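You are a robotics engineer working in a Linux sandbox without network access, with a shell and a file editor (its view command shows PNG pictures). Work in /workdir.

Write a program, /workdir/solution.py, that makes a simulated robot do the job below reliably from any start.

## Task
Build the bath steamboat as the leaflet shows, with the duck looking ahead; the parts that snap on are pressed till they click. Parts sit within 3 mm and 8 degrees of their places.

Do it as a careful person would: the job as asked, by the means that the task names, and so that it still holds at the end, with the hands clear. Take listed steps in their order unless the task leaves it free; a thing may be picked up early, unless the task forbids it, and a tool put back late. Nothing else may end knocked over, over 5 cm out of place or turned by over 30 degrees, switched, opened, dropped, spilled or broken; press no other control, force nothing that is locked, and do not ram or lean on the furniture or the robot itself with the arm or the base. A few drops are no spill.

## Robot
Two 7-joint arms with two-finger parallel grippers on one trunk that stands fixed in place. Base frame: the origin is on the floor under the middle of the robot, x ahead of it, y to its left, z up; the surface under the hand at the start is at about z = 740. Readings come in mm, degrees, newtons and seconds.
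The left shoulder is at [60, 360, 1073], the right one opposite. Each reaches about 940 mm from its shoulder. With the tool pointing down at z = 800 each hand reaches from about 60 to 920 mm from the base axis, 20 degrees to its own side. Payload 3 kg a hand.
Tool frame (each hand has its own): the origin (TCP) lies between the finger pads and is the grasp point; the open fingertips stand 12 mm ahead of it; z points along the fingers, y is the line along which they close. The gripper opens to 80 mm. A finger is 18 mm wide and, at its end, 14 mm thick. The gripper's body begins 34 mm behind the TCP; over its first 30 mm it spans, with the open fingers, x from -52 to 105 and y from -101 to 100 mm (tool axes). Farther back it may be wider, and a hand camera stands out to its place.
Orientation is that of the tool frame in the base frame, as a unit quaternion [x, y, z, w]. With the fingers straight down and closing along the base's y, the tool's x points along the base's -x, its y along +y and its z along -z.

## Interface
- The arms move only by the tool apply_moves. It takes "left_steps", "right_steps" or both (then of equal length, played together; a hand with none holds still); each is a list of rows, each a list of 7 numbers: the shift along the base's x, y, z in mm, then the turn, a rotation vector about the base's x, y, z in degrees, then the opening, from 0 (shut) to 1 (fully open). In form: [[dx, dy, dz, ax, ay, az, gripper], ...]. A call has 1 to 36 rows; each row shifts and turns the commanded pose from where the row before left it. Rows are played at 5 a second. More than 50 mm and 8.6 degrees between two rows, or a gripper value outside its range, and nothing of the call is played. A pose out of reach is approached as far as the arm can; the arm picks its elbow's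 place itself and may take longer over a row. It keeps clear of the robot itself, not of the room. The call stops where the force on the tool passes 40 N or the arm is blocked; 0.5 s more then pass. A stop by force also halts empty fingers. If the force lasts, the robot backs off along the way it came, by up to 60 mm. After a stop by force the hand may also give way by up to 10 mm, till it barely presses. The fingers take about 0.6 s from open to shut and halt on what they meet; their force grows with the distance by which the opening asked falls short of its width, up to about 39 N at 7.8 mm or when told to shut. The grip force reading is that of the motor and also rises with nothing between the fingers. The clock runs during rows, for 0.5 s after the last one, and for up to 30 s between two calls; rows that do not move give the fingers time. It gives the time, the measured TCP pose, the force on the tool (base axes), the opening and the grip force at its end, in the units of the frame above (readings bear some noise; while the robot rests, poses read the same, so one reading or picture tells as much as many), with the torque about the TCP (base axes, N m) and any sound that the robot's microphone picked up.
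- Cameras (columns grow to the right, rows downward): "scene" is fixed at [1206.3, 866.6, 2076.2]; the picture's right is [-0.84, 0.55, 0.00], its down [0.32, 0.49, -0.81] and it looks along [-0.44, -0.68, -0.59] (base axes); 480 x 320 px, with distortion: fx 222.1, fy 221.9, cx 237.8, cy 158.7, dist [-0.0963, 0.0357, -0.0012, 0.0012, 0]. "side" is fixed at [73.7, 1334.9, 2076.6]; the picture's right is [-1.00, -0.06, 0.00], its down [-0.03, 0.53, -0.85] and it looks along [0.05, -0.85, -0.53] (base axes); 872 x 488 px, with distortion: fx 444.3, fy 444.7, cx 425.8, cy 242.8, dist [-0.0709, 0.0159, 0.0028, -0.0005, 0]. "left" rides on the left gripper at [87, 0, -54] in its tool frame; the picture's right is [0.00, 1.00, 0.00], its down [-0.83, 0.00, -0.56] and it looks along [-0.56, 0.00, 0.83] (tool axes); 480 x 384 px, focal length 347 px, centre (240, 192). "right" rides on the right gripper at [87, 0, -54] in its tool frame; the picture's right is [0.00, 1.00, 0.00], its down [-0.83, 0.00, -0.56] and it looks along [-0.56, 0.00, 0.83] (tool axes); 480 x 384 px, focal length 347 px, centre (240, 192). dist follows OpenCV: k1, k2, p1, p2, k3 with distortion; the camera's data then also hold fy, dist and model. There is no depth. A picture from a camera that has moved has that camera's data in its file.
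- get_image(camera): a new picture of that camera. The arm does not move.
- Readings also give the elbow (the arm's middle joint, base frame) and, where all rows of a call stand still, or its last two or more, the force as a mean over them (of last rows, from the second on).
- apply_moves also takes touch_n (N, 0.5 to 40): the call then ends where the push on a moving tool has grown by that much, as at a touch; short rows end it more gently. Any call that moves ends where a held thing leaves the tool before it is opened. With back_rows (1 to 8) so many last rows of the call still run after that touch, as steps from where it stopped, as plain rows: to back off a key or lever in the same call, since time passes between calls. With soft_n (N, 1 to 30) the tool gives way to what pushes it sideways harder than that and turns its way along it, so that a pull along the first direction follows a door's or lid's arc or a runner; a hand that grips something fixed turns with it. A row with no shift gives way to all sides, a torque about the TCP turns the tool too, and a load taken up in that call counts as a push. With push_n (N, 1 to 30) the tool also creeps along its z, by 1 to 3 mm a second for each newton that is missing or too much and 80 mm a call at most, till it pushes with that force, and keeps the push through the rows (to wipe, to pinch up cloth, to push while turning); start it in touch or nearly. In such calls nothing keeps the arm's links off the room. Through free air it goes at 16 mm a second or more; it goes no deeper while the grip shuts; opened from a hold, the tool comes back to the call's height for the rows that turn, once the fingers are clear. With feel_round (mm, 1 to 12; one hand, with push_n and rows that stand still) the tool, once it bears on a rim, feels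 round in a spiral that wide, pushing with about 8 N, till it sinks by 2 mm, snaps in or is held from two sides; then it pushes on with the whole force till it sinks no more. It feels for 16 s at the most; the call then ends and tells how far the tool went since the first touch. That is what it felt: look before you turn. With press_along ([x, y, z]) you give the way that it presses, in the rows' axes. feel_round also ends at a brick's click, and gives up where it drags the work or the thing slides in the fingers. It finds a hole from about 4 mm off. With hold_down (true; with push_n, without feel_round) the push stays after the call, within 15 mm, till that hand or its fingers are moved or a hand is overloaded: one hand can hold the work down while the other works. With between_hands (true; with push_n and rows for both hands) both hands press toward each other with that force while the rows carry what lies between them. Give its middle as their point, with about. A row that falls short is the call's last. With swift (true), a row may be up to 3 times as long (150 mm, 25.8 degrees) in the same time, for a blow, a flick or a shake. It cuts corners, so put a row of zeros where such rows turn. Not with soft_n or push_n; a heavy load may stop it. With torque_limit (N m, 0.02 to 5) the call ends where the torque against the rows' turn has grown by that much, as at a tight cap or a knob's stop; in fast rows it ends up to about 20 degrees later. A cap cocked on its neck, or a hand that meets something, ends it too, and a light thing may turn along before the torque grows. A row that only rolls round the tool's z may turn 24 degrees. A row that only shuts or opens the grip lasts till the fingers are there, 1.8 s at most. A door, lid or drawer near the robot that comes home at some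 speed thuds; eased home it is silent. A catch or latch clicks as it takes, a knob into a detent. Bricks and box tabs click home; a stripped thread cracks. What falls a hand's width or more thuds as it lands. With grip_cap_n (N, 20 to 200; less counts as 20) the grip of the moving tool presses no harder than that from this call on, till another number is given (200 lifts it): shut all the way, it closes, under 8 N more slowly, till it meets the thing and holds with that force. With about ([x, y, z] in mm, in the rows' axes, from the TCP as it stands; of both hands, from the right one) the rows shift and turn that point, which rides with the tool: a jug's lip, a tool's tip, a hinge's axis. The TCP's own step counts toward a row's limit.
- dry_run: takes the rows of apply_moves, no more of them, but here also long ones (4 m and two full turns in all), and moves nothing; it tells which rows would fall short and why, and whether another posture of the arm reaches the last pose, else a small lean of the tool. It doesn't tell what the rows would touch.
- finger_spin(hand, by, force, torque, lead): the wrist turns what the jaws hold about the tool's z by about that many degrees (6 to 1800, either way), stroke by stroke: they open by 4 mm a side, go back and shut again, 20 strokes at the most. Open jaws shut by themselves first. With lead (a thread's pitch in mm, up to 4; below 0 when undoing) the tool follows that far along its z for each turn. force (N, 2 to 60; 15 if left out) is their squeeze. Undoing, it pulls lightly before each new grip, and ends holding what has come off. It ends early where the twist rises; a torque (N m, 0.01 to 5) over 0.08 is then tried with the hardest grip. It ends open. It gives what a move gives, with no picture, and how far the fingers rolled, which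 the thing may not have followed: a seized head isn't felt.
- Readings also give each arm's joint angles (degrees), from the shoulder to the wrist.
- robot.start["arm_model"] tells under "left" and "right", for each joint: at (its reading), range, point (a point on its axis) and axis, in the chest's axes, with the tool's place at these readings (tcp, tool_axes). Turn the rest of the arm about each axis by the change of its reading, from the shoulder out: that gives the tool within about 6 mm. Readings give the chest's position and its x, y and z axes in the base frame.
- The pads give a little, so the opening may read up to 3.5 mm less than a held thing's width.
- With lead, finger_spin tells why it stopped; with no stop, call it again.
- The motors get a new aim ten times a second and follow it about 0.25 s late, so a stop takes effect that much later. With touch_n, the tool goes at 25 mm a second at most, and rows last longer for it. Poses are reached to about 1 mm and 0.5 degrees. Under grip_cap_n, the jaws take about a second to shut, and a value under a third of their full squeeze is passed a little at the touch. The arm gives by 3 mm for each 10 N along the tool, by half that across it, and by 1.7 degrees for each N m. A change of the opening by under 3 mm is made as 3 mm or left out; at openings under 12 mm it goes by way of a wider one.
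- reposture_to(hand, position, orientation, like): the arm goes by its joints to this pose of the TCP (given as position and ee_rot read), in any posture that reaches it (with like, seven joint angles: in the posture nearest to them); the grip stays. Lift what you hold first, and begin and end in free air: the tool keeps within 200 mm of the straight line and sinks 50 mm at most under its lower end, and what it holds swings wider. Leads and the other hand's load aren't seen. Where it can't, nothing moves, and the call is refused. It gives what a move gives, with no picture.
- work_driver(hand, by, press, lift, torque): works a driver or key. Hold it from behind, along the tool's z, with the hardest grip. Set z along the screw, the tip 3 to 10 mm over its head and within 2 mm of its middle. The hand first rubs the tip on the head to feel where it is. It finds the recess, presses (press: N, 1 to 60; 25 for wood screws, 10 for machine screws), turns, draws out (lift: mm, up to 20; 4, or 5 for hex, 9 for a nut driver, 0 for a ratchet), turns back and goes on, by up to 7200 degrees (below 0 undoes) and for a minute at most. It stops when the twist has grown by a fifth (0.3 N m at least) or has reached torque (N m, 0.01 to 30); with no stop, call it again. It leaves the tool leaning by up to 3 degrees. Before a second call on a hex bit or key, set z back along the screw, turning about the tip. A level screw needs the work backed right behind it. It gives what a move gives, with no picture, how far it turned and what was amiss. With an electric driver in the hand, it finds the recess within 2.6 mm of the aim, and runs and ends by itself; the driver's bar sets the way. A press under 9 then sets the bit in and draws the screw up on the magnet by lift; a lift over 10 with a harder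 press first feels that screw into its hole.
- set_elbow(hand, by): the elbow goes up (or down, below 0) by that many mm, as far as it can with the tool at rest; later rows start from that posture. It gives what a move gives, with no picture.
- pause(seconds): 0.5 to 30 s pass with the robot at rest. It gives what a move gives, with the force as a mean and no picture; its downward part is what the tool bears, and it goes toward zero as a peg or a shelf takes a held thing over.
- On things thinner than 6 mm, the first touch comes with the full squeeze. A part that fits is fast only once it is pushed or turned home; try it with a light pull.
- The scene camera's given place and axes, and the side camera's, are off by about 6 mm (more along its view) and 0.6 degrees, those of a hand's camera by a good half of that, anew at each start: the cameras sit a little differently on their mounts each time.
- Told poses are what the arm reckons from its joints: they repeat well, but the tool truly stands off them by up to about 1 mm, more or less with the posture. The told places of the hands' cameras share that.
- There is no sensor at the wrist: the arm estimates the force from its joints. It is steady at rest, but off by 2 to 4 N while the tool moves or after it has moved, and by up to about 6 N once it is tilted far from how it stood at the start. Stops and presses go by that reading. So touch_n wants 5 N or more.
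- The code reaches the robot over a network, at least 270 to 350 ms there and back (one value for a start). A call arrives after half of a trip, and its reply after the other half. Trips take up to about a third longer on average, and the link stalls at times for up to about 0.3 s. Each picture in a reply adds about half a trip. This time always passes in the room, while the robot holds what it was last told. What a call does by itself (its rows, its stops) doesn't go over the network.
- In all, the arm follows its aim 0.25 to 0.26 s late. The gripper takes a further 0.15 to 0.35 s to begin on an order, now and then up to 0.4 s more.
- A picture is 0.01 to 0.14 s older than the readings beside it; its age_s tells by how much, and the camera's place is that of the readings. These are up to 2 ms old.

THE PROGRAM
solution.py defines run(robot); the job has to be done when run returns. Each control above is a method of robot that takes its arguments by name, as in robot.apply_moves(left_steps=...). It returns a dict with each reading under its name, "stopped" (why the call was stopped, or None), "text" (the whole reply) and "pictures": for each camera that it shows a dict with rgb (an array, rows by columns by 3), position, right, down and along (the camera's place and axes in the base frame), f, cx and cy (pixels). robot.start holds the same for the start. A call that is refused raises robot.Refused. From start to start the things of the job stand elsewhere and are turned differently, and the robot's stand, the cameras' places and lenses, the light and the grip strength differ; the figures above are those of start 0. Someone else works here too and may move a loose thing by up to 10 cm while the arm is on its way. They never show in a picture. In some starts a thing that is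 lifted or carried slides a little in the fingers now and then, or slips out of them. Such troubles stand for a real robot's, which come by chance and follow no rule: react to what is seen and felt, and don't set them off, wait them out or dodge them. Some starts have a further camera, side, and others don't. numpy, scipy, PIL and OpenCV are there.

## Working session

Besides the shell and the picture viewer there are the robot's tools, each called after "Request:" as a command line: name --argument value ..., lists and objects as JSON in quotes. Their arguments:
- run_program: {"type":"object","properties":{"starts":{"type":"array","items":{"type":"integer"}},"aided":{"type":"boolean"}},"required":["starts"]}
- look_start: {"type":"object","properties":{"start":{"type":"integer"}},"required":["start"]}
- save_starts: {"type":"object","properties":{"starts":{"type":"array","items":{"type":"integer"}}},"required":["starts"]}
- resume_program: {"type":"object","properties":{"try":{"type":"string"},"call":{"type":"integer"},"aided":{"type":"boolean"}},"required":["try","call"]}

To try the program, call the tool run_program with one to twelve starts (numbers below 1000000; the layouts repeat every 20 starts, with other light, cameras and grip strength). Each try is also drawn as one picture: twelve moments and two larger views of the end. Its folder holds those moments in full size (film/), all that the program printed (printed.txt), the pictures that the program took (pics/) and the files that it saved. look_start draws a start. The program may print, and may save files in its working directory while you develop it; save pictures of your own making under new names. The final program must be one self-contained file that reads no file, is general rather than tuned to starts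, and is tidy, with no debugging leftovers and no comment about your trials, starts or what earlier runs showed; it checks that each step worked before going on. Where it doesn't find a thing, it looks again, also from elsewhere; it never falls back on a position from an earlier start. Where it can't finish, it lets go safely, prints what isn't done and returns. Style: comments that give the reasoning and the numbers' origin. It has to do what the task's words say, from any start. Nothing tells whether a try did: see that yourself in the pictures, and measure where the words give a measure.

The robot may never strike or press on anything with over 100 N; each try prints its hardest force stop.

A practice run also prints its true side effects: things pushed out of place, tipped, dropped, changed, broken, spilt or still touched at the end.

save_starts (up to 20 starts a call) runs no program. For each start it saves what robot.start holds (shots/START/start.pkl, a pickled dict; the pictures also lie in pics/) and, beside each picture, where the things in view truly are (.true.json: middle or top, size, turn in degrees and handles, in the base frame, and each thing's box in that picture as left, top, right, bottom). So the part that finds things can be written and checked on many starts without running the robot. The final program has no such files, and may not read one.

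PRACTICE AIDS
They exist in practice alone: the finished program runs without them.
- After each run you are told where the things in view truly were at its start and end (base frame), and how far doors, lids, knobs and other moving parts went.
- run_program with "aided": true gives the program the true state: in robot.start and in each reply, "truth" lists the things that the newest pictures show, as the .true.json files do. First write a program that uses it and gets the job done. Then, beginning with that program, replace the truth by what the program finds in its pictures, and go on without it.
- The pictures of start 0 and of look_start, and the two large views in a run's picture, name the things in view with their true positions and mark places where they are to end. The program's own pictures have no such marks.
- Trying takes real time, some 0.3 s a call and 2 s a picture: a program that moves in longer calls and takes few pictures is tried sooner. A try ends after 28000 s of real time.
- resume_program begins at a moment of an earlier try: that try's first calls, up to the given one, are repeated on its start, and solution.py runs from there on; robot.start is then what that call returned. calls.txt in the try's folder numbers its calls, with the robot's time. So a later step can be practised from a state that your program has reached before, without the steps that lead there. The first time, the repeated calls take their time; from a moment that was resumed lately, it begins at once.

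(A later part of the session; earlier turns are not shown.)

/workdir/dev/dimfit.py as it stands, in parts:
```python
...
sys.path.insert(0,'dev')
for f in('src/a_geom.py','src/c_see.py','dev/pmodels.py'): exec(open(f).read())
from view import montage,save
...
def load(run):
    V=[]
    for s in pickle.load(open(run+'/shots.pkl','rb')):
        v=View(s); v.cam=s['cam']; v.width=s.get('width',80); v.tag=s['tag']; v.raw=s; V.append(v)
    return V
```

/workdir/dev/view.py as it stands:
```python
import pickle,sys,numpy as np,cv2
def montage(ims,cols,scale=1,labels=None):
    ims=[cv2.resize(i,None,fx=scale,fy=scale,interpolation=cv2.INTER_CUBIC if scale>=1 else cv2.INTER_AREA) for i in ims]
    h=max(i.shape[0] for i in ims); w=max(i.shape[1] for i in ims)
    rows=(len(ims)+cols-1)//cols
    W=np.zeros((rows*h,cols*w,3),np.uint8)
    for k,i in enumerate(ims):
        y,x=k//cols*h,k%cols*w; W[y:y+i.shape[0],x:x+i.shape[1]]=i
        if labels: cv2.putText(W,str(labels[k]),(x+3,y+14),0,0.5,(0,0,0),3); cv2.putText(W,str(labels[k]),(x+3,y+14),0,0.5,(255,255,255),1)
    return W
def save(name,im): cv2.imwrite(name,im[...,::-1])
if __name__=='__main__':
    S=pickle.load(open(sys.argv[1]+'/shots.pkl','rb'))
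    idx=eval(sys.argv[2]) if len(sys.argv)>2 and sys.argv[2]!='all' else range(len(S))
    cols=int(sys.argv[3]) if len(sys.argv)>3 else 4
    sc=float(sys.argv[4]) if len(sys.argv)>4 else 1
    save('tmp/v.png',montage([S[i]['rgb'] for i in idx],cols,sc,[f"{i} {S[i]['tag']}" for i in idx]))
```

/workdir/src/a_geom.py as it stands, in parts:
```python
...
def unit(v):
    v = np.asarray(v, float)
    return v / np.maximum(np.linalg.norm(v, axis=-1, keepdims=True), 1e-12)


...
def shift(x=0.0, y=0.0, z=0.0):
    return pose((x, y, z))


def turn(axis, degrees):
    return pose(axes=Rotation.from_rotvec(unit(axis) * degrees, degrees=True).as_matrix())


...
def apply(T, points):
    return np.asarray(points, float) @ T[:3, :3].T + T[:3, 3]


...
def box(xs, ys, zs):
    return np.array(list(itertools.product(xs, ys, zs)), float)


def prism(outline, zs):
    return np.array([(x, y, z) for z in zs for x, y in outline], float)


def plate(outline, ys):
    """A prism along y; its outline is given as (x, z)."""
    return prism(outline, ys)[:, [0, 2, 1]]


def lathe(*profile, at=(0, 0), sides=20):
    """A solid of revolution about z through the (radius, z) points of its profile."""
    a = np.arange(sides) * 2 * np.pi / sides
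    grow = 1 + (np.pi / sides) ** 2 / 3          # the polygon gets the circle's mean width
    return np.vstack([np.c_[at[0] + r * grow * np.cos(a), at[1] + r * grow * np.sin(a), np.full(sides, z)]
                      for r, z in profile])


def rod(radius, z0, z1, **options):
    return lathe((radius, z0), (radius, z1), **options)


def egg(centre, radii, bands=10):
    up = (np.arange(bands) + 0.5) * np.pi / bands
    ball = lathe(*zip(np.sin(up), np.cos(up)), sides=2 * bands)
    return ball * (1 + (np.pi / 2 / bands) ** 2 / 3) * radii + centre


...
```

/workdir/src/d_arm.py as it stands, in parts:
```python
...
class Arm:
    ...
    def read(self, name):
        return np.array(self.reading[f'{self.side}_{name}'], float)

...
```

```bash
cd /workdir
python - <<'EOF'
s=open('src/a_geom.py').read()
s=s.replace('''def lathe(*profile''','''def oblong(x, half_x, half_y):
    return [(x - half_x, -half_y), (x + half_x, -half_y), (x + half_x, half_y), (x - half_x, half_y)]


def inset(outline, by):
    """A convex, counter-clockwise outline with each of its sides moved inward."""
    along = unit(np.roll(outline, -1, 0) - np.array(outline))
    inward = along[:, ::-1] * [-1, 1]
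    before = np.roll(inward, 1, 0)
    return outline + by * (inward + before) / (1 + (inward * before).sum(1))[:, None]


def walls(colour, outline, thick, zs):
    inner = inset(outline, thick)
    return [(colour, prism([outline[k - 1], outline[k], inner[k], inner[k - 1]], zs)) for k in range(len(outline))]


def lathe(*profile''')
open('src/a_geom.py','w').write(s)
EOF
cat > src/b_parts.py <<'EOF'
# ======================================================================================
# The kit. All sizes were measured on the parts. Each part has x toward the bow, z up as
# it sits on the boat, and its origin in the middle of its underside (the wheel: of its axle).
# ======================================================================================

TABLE = 740.0                 # the table top's height, as the task gives it
TRAY_FLOOR = 4.0              # above the table
BOTH = (1, -1)


def dot(radius, T):
    """A hole or a window: a dark spot on a face."""
    return 'black', apply(T, rod(radius, -0.3, 0.05, sides=16))


def bow(stern, shoulder):
    """The outline that hull and deck share."""
    half = [(stern, -40), (shoulder, -40), (shoulder + 39.8, -26)]
    return half + [(shoulder + 64.6, 0)] + [(x, -y) for x, y in half[::-1]]


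def hull_solids():
    outline = bow(-76, 54.4)
    solids = [('red', np.vstack([prism(inset(outline, 4), [0]), prism(outline, [6])])),
              *walls('red', outline, 3.1, (6, 34)),
              ('red', box((-14.9, -11.8), (-37, 37), (6, 34))),           # bulkhead
              ('red', prism(oblong(-44, 22.7, 19.6), (6, 12.8))),         # the motor's pocket
              ('red', prism(oblong(29, 28, 13), (6, 10.2)))]              # the ballast's pocket
    for side in BOTH:
        fork = (30 * side, 37 * side)
        solids += [('red', plate([(-119, 18), (-76, 14), (-76, 27), (-119, 27)], fork)),
                   ('red', plate([(-119, 27), (-109.6, 27), (-109.6, 35), (-113, 40), (-119, 40)], fork)),
                   ('red', plate([(-76, 27), (-102.4, 27), (-102.4, 35), (-99, 40), (-91.5, 40), (-76, 34)], fork)),
                   ('white', box((-71.2, 52.5), (39.7 * side, 40.3 * side), (21.3, 27.7)))]
    return solids


def deck_solids():
    outline = bow(-67, 2.3)
    return [('brown', prism(outline, (5.9, 10))), ('brown', prism(inset(outline, 3.3), (0, 5.9))),
            ('brown', prism(oblong(-28, 31.5, 19.6), (10, 20.9))),
            ('brown', rod(6.9, 10, 20, at=(35, 0))), ('brown', lathe((4, 20), (4, 30), (3, 31), at=(35, 0)))]


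def cabin_solids():
    solids = [*walls('white', oblong(0, 35, 23), 3, (0, 26.8)), ('blue', prism(oblong(0, 35, 23), (26.8, 30))),
              ('blue', prism(oblong(18, 10.6, 13.6), (30, 37)))]
    for side in BOTH:
        solids += [('blue', lathe((4.9, 30), (4.9, 40), (3.9, 41), at=(-21, 12 * side)))]
        solids += [dot(4.8, shift(x, 23 * side, 15) @ turn(X, -90 * side)) for x in (-20, 0, 20)]
    return solids


def motor_solids():
    return [('green', prism(oblong(0, 19, 16), (0, 23.7))), ('steel', rod(5.8, 23.7, 36)),
            ('steel', lathe((2.9, 36), (2.9, 45), (2, 46)))]


def wheel_solids():
    solids = [('steel', rod(3, -41, 41, sides=12)), ('orange paddles', rod(23, -20, 20))]
    for side in BOTH:
        solids += [('orange', rod(26, 20 * side, 23 * side, sides=32)),
                   ('orange', lathe((7, 23 * side), (7, 26.5 * side), (5, 29 * side)))]
    return solids


def ring_solids():
    around = np.arange(12) * np.pi / 6
    section = np.c_[13 + 5.3 * np.cos(around), np.zeros(12), 5 + 5.15 * np.sin(around)]
    return [('white' if k // 2 % 2 else 'orange', np.vstack([apply(turn(Z, 22.5 * j), section) for j in (k, k + 1)]))
            for k in range(16)]


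def duck_solids():
    return [('yellow', rod(12, 0, 12)), ('yellow', egg((-1, 0, 15.4), (18, 13.6, 10.1), 8)),
            ('yellow', egg((7, 0, 29.8), 9.4, 7)), ('blue', rod(6.8, 36.2, 40.6, at=(6.2, 0), sides=14)),
            ('orange', egg((18, 0, 27.8), (5.7, 5.5, 2.1), 5)), dot(4.3, turn(X, 180))]


def winder_solids():
    wing = np.array([(0, 10.9), (7, 11.5), (16.3, 15.8), (17.1, 22.8), (14.7, 26.5), (11, 26.7), (0, 22.7)])
    return [('yellow', rod(6.9, 0, 10.9)), *[('yellow', plate(wing * [side, 1], (-2.5, 2.5))) for side in BOTH],
            dot(3.2, turn(X, 180))]


def house_solids():
    solids = walls('yellow', oblong(0, 14, 17), 3, (0, 27.7))
    for side in BOTH:
        solids += [('black', box((-8.8, 8.8), (16.7 * side, 17.2 * side), (13.6, 23.4))),
                   ('black', box((13.7 * side, 14.2 * side), (-12, 12), (13.6, 23.4)))]
    return solids


def roof_solids():
    return [('red', prism(oblong(0, 16.9, 20.9), (6.2, 10))), ('red', prism(oblong(0, 10.6, 13.6), (0, 6.2))),
            ('red', rod(7.9, 10, 23.7)), dot(3.3, shift(z=23.7))]


def stack_solids():
    return [('red', rod(8.6, 0, 34)), ('black', rod(9, 34, 43.8)), dot(5.3, turn(X, 180))]


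def mast_solids():
    return [('white', rod(3, 0, 16, sides=14)), ('white', rod(6.4, 16, 29.3)), ('white', rod(3, 29.3, 69.5, sides=14)),
            ('green', plate([(-2, 49.5), (-2, 68), (-26, 59.2)], (-1, 1)))]


def tray_solids(colour):
    outline = [(x * 135 - x * 9 * (1 - np.cos(a)), y * 130 - y * 9 * (1 - np.sin(a)))
               for x, y in ((1, 1), (-1, 1), (-1, -1), (1, -1)) for a in np.radians([0, 45, 90])[::x * y]]
    return [(colour, prism(outline, (0, TRAY_FLOOR))), *walls(colour, outline, 4, (TRAY_FLOOR, 12))]
EOF
cat > dev/data.py <<'EOF'
import pickle,sys,glob,os,time
sys.path.insert(0,'dev')
from view import montage,save
import numpy as np
np.set_printoptions(precision=2,suppress=True,linewidth=200)
NAMES={'boat hull':'hull','ballast bar':'ballast','clockwork motor':'motor','paddle wheel':'wheel','flag mast':'mast','life ring':'ring','wing winder':'winder','boat deck':'deck','boat cabin':'cabin','smokestack':'stack','wheelhouse':'house','wheelhouse roof':'roof','duck captain':'duck','boat tray':'blue tray','boat fittings tray':'grey tray','steamboat leaflet':'leaflet'}
def shots(s): return pickle.load(open([f for r in('008','009','010') for f in glob.glob(f'runs/{r}_start{s}/shots.pkl')][0],'rb'))
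def truths(S):
    T={}
    for s in S:
        for t in s['truth'] or []:
            k=(NAMES.get(t['name'],t['name']),)+tuple(t['centre'])
            if not any(o[0]==k[0] and np.abs(np.array(o[1:])-k[1:]).max()<4 for o in T): T[k]=t
    return [(k[0],t) for k,t in T.items()]
EOF
cat > dev/p1.py <<'EOF'
exec(open('dev/data.py').read())
import cv2
ims=[];lab=[]
for s in range(20):
    S=[x for x in shots(s) if x['tag']=='survey']
    ims+=[S[1]['rgb'],S[4]['rgb']]; lab+=[f'{s}L',f'{s}R']
save('tmp/v.png',montage(ims,7,.56,lab))
EOF
python dev/p1.py
```

```text
(no output)
```

View /workdir/tmp/v.png

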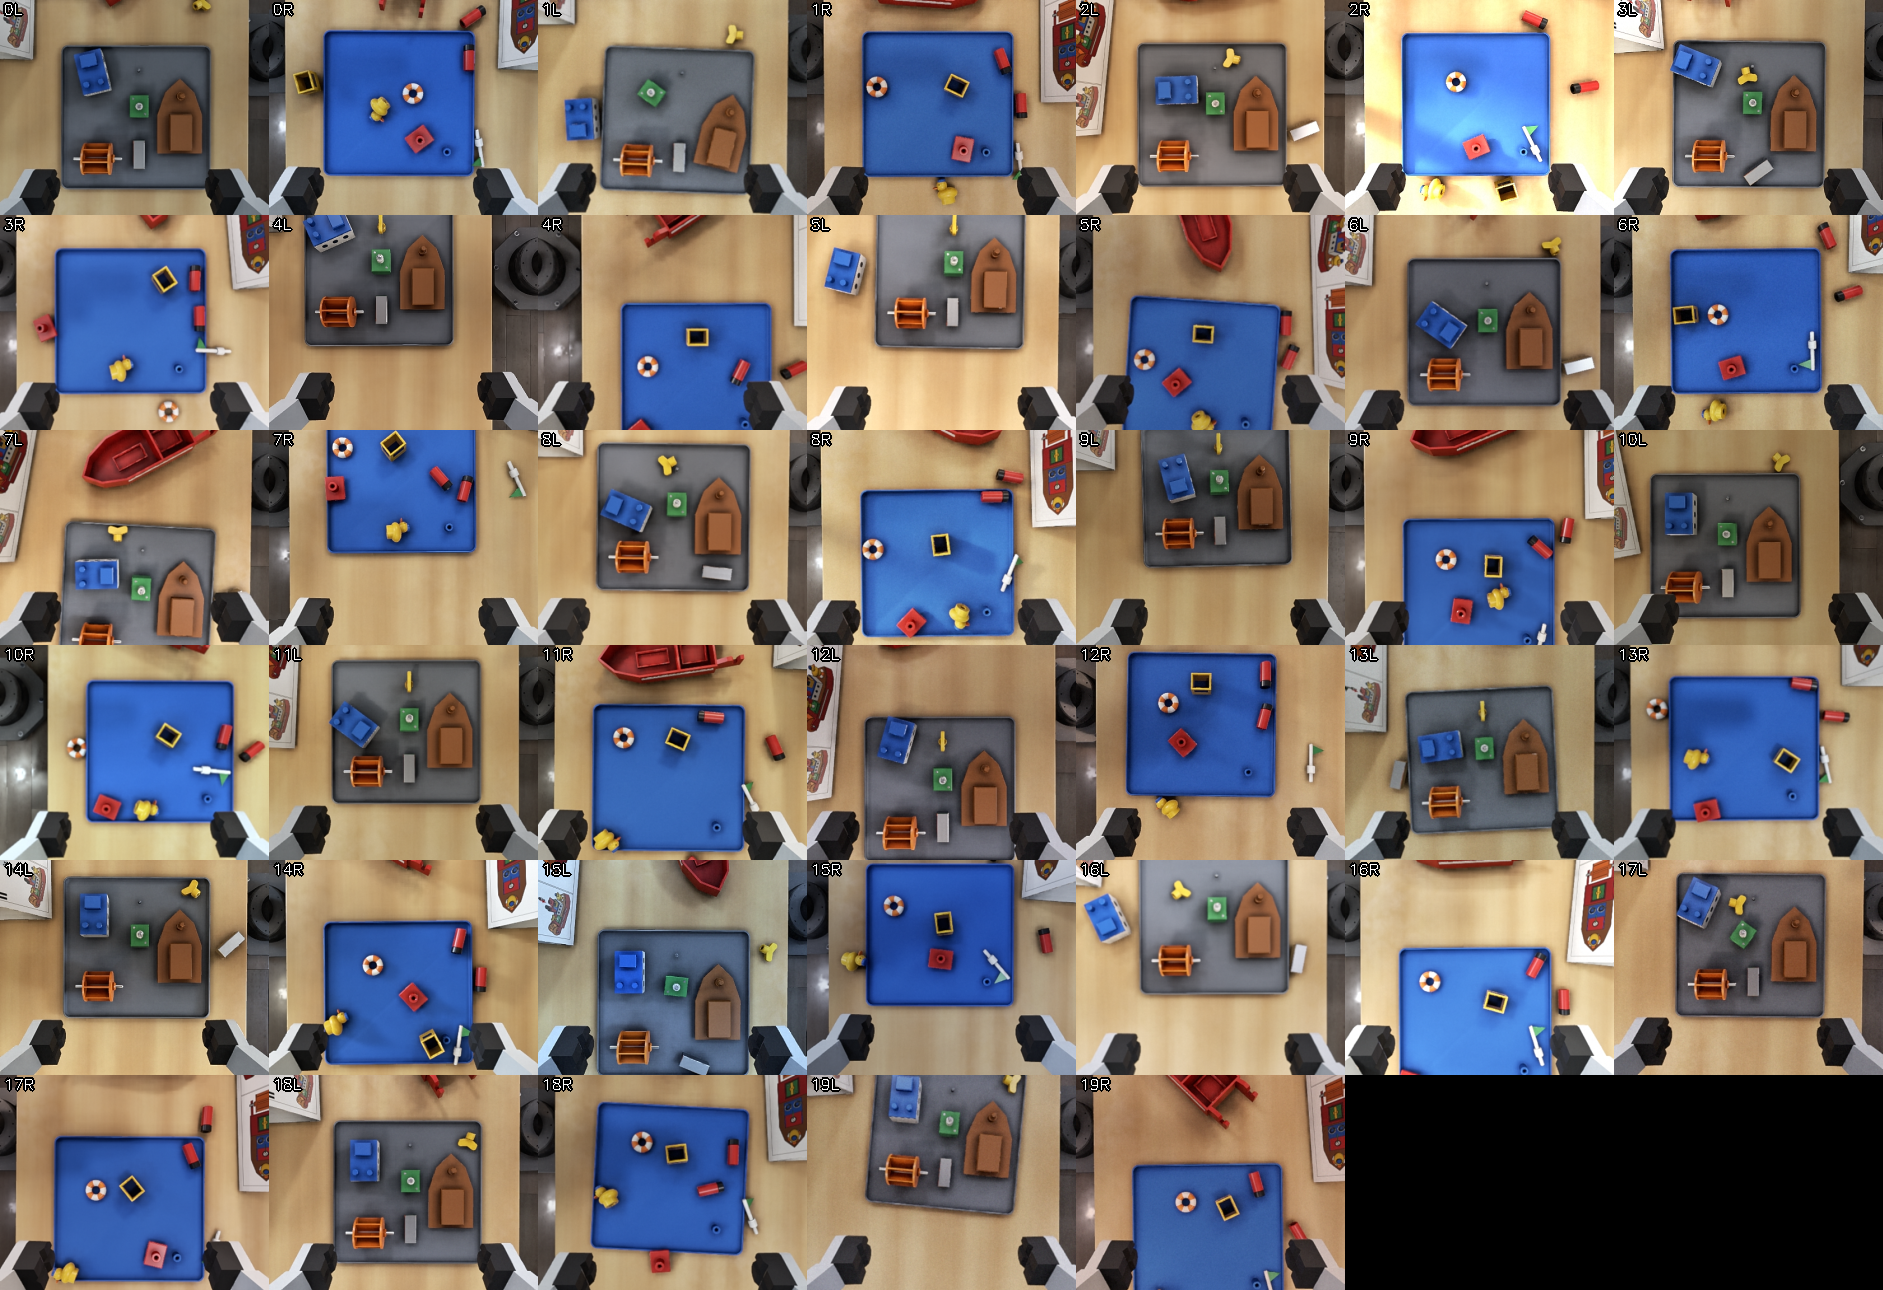

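```bash
cd /workdir && ls -la src dev && cat src/a_geom.py
```

```text
dev:
total 92
drwxr-xr-x 2 agent agent 4096 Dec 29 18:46 .
drwxr-xr-x 9 agent agent 4096 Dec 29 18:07 ..
-rw-r--r-- 1 agent agent 2418 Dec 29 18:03 ba.py
-rw-r--r-- 1 agent agent 2217 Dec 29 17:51 base.py
-rw-r--r-- 1 agent agent  526 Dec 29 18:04 crop.py
-rw-r--r-- 1 agent agent  955 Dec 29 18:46 data.py
-rw-r--r-- 1 agent agent 4139 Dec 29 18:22 dimfit.py
-rw-r--r-- 1 agent agent  530 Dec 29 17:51 e1.py
-rw-r--r-- 1 agent agent  926 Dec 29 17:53 e2.py
-rw-r--r-- 1 agent agent 1462 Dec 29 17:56 e3.py
-rw-r--r-- 1 agent agent 2247 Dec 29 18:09 e4.py
-rw-r--r-- 1 agent agent 2551 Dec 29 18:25 e5.py
-rw-r--r-- 1 agent agent 2113 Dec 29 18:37 e6.py
-rw-r--r-- 1 agent agent 2593 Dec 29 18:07 fit1.py
-rw-r--r-- 1 agent agent 2152 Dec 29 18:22 fit2.py
-rw-r--r-- 1 agent agent 1165 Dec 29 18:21 o2.py
-rw-r--r-- 1 agent agent 2667 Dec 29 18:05 ortho.py
-rw-r--r-- 1 agent agent  228 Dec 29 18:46 p1.py
-rw-r--r-- 1 agent agent 5417 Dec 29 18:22 pmodels.py
-rw-r--r-- 1 agent agent 1016 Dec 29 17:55 view.py
-rw-r--r-- 1 agent agent 2834 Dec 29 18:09 xarm.py

src:
total 44
drwxr-xr-x 2 agent agent 4096 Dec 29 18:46 .
drwxr-xr-x 9 agent agent 4096 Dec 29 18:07 ..
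-rw-r--r-- 1 agent agent 7318 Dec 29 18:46 a_geom.py
-rw-r--r-- 1 agent agent 5087 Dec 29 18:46 b_parts.py
-rw-r--r-- 1 agent agent 6002 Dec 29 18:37 c_see.py
-rw-r--r-- 1 agent agent 8285 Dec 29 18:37 d_arm.py
import itertools

import cv2
import numpy as np
from scipy.spatial import ConvexHull, cKDTree
from scipy.spatial.transform import Rotation

# ======================================================================================
# Poses (4 x 4 matrices, mm and degrees) and shapes made of convex solids
# ======================================================================================

X, Y, Z = np.eye(3)


def unit(v):
    v = np.asarray(v, float)
    return v / np.maximum(np.linalg.norm(v, axis=-1, keepdims=True), 1e-12)


def pose(place=(0, 0, 0), axes=None):
    T = np.eye(4)
    T[:3, 3] = place
    if axes is not None:
        T[:3, :3] = axes
    return T


def shift(x=0.0, y=0.0, z=0.0):
    return pose((x, y, z))


def turn(axis, degrees):
    return pose(axes=Rotation.from_rotvec(unit(axis) * degrees, degrees=True).as_matrix())


def inv(T):
    return pose(-T[:3, :3].T @ T[:3, 3], T[:3, :3].T)


def apply(T, points):
    return np.asarray(points, float) @ T[:3, :3].T + T[:3, 3]


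def rotvec(T):
    return Rotation.from_matrix(T[..., :3, :3]).as_rotvec(degrees=True)


def nudge(T, step):
    """T, shifted by step[:3] and turned by the rotation vector step[3:] about its own origin."""
    return pose(T[:3, 3] + step[:3], Rotation.from_rotvec(step[3:], degrees=True).as_matrix() @ T[:3, :3])


def difference(A, B):
    """The step that nudges B onto A."""
    return np.r_[A[:3, 3] - B[:3, 3], rotvec(A @ inv(B))]


def gap(A, B):
    """How far two poses are apart: (mm, degrees)."""
    step = difference(A, B)
    return np.linalg.norm(step[:3]), np.linalg.norm(step[3:])


def angle_between(a, b):
    return np.degrees(np.arccos(np.clip(unit(a) @ unit(b), -1, 1)))


def heading(v):
    return np.degrees(np.arctan2(v[1], v[0]))


def box(xs, ys, zs):
    return np.array(list(itertools.product(xs, ys, zs)), float)


def prism(outline, zs):
    return np.array([(x, y, z) for z in zs for x, y in outline], float)


def plate(outline, ys):
    """A prism along y; its outline is given as (x, z)."""
    return prism(outline, ys)[:, [0, 2, 1]]


def oblong(x, half_x, half_y):
    return [(x - half_x, -half_y), (x + half_x, -half_y), (x + half_x, half_y), (x - half_x, half_y)]


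def inset(outline, by):
    """A convex, counter-clockwise outline with each of its sides moved inward."""
    along = unit(np.roll(outline, -1, 0) - np.array(outline))
    inward = along[:, ::-1] * [-1, 1]
    before = np.roll(inward, 1, 0)
    return outline + by * (inward + before) / (1 + (inward * before).sum(1))[:, None]


def walls(colour, outline, thick, zs):
    inner = inset(outline, thick)
    return [(colour, prism([outline[k - 1], outline[k], inner[k], inner[k - 1]], zs)) for k in range(len(outline))]


def lathe(*profile, at=(0, 0), sides=20):
    """A solid of revolution about z through the (radius, z) points of its profile."""
    a = np.arange(sides) * 2 * np.pi / sides
    grow = 1 + (np.pi / sides) ** 2 / 3          # the polygon gets the circle's mean width
    return np.vstack([np.c_[at[0] + r * grow * np.cos(a), at[1] + r * grow * np.sin(a), np.full(sides, z)]
                      for r, z in profile])


def rod(radius, z0, z1, **options):
    return lathe((radius, z0), (radius, z1), **options)


def egg(centre, radii, bands=10):
    up = (np.arange(bands) + 0.5) * np.pi / bands
    ball = lathe(*zip(np.sin(up), np.cos(up)), sides=2 * bands)
    return ball * (1 + (np.pi / 2 / bands) ** 2 / 3) * radii + centre


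class Shape:
    """A rigid thing: convex solids, each given as (colour, corner points)."""

    def __init__(self, solids, spacing=1.5):
        self.colours = [colour for colour, _ in solids]
        self.solids = [np.asarray(points, float) for _, points in solids]
        self.corners = np.vstack(self.solids)
        planes, self.faces, edges, first = [], [], [], 0
        for k, points in enumerate(self.solids):
            hull = ConvexHull(points)
            _, some, face_of = np.unique(np.round(hull.equations, 4) + 0.0, axis=0,
                                         return_index=True, return_inverse=True)
            base = sum(map(len, planes))
            planes.append(hull.equations[some])
            for i, neighbours in enumerate(hull.neighbors):
                for corner, j in enumerate(neighbours):
                    if i < j and face_of[i] != face_of[j]:
                        ends = first + np.delete(hull.simplices[i], corner)
                        edges.append((*ends, base + face_of[i], base + face_of[j], k))
            first += len(points)
        self.plane_start = np.cumsum([0] + [len(p) for p in planes])[:-1]
        self.planes = np.vstack(planes)
        self.middle = (self.corners.min(0) + self.corners.max(0)) / 2
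        self.radius = np.linalg.norm(self.corners - self.middle, axis=1).max()
        self._sample_edges(np.array(edges), spacing)

    def _sample_edges(self, edges, spacing):
        a, b = self.corners[edges[:, 0]], self.corners[edges[:, 1]]
        length = np.linalg.norm(b - a, axis=1)
        count = np.maximum(1, np.round(length / spacing)).astype(int)
        which = np.repeat(np.arange(len(edges)), count)
        part = np.concatenate([(np.arange(n) + 0.5) / n for n in count])
        points = a[which] + (b - a)[which] * part[:, None]
        n1, n2 = self.planes[edges[which, 2], :3], self.planes[edges[which, 3], :3]
        solid = edges[which, 4]
        # Where two solids of one colour meet flush, or one is buried in another, no edge shows.
        same = np.equal.outer(self.colours, self.colours)[solid] & (solid[:, None] != np.arange(len(self.solids)))
        sharp = (n1 * n2).sum(1) < 0.8
        def within(offset): return ((self.depths(points + 0.2 * offset) < 0) & same).any(1)
        flush = sharp & (within(n1 - n2) | within(n2 - n1)) & ~within(n1 + n2)
        keep = ~flush & (self.depths(points).min(1) > -0.25)
        self.edge = dict(point=points, along=unit(b - a)[which], n1=n1, n2=n2, sharp=sharp, solid=solid,
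                         length=(length / count)[which], ends=edges[which, :2], part=part)
        self.edge = {key: value[keep] for key, value in self.edge.items()}

    def depths(self, points):
        """For each point and solid: about how far the point is outside (below 0: inside)."""
        return np.maximum.reduceat(points @ self.planes[:, :3].T + self.planes[:, 3], self.plane_start, axis=1)

    def hides(self, eye, points, shrink=0.12):
        """Which points have one of the solids between them and the eye (all in the shape's frame)."""
        hidden = np.zeros(len(points), bool)
        rays = points - eye
        t = np.clip(rays @ (self.middle - eye) / (rays * rays).sum(1), 0, 1)
        near = np.linalg.norm(eye + t[:, None] * rays - self.middle, axis=1) < self.radius
        if near.any():
            start = (self.planes[:, :3] @ eye + self.planes[:, 3] + shrink).astype('f')
            rate = (rays[near] @ self.planes[:, :3].T).astype('f')
            rate[rate == 0] = 1e-9
            t = -start / rate
            enter = np.maximum.reduceat(np.where(rate < 0, t, 0), self.plane_start, axis=1)
            leave = np.minimum.reduceat(np.where(rate > 0, t, 1), self.plane_start, axis=1)
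            hidden[near] = (np.maximum(enter, 0) < np.minimum(leave, 1)).any(1)
        return hidden
```

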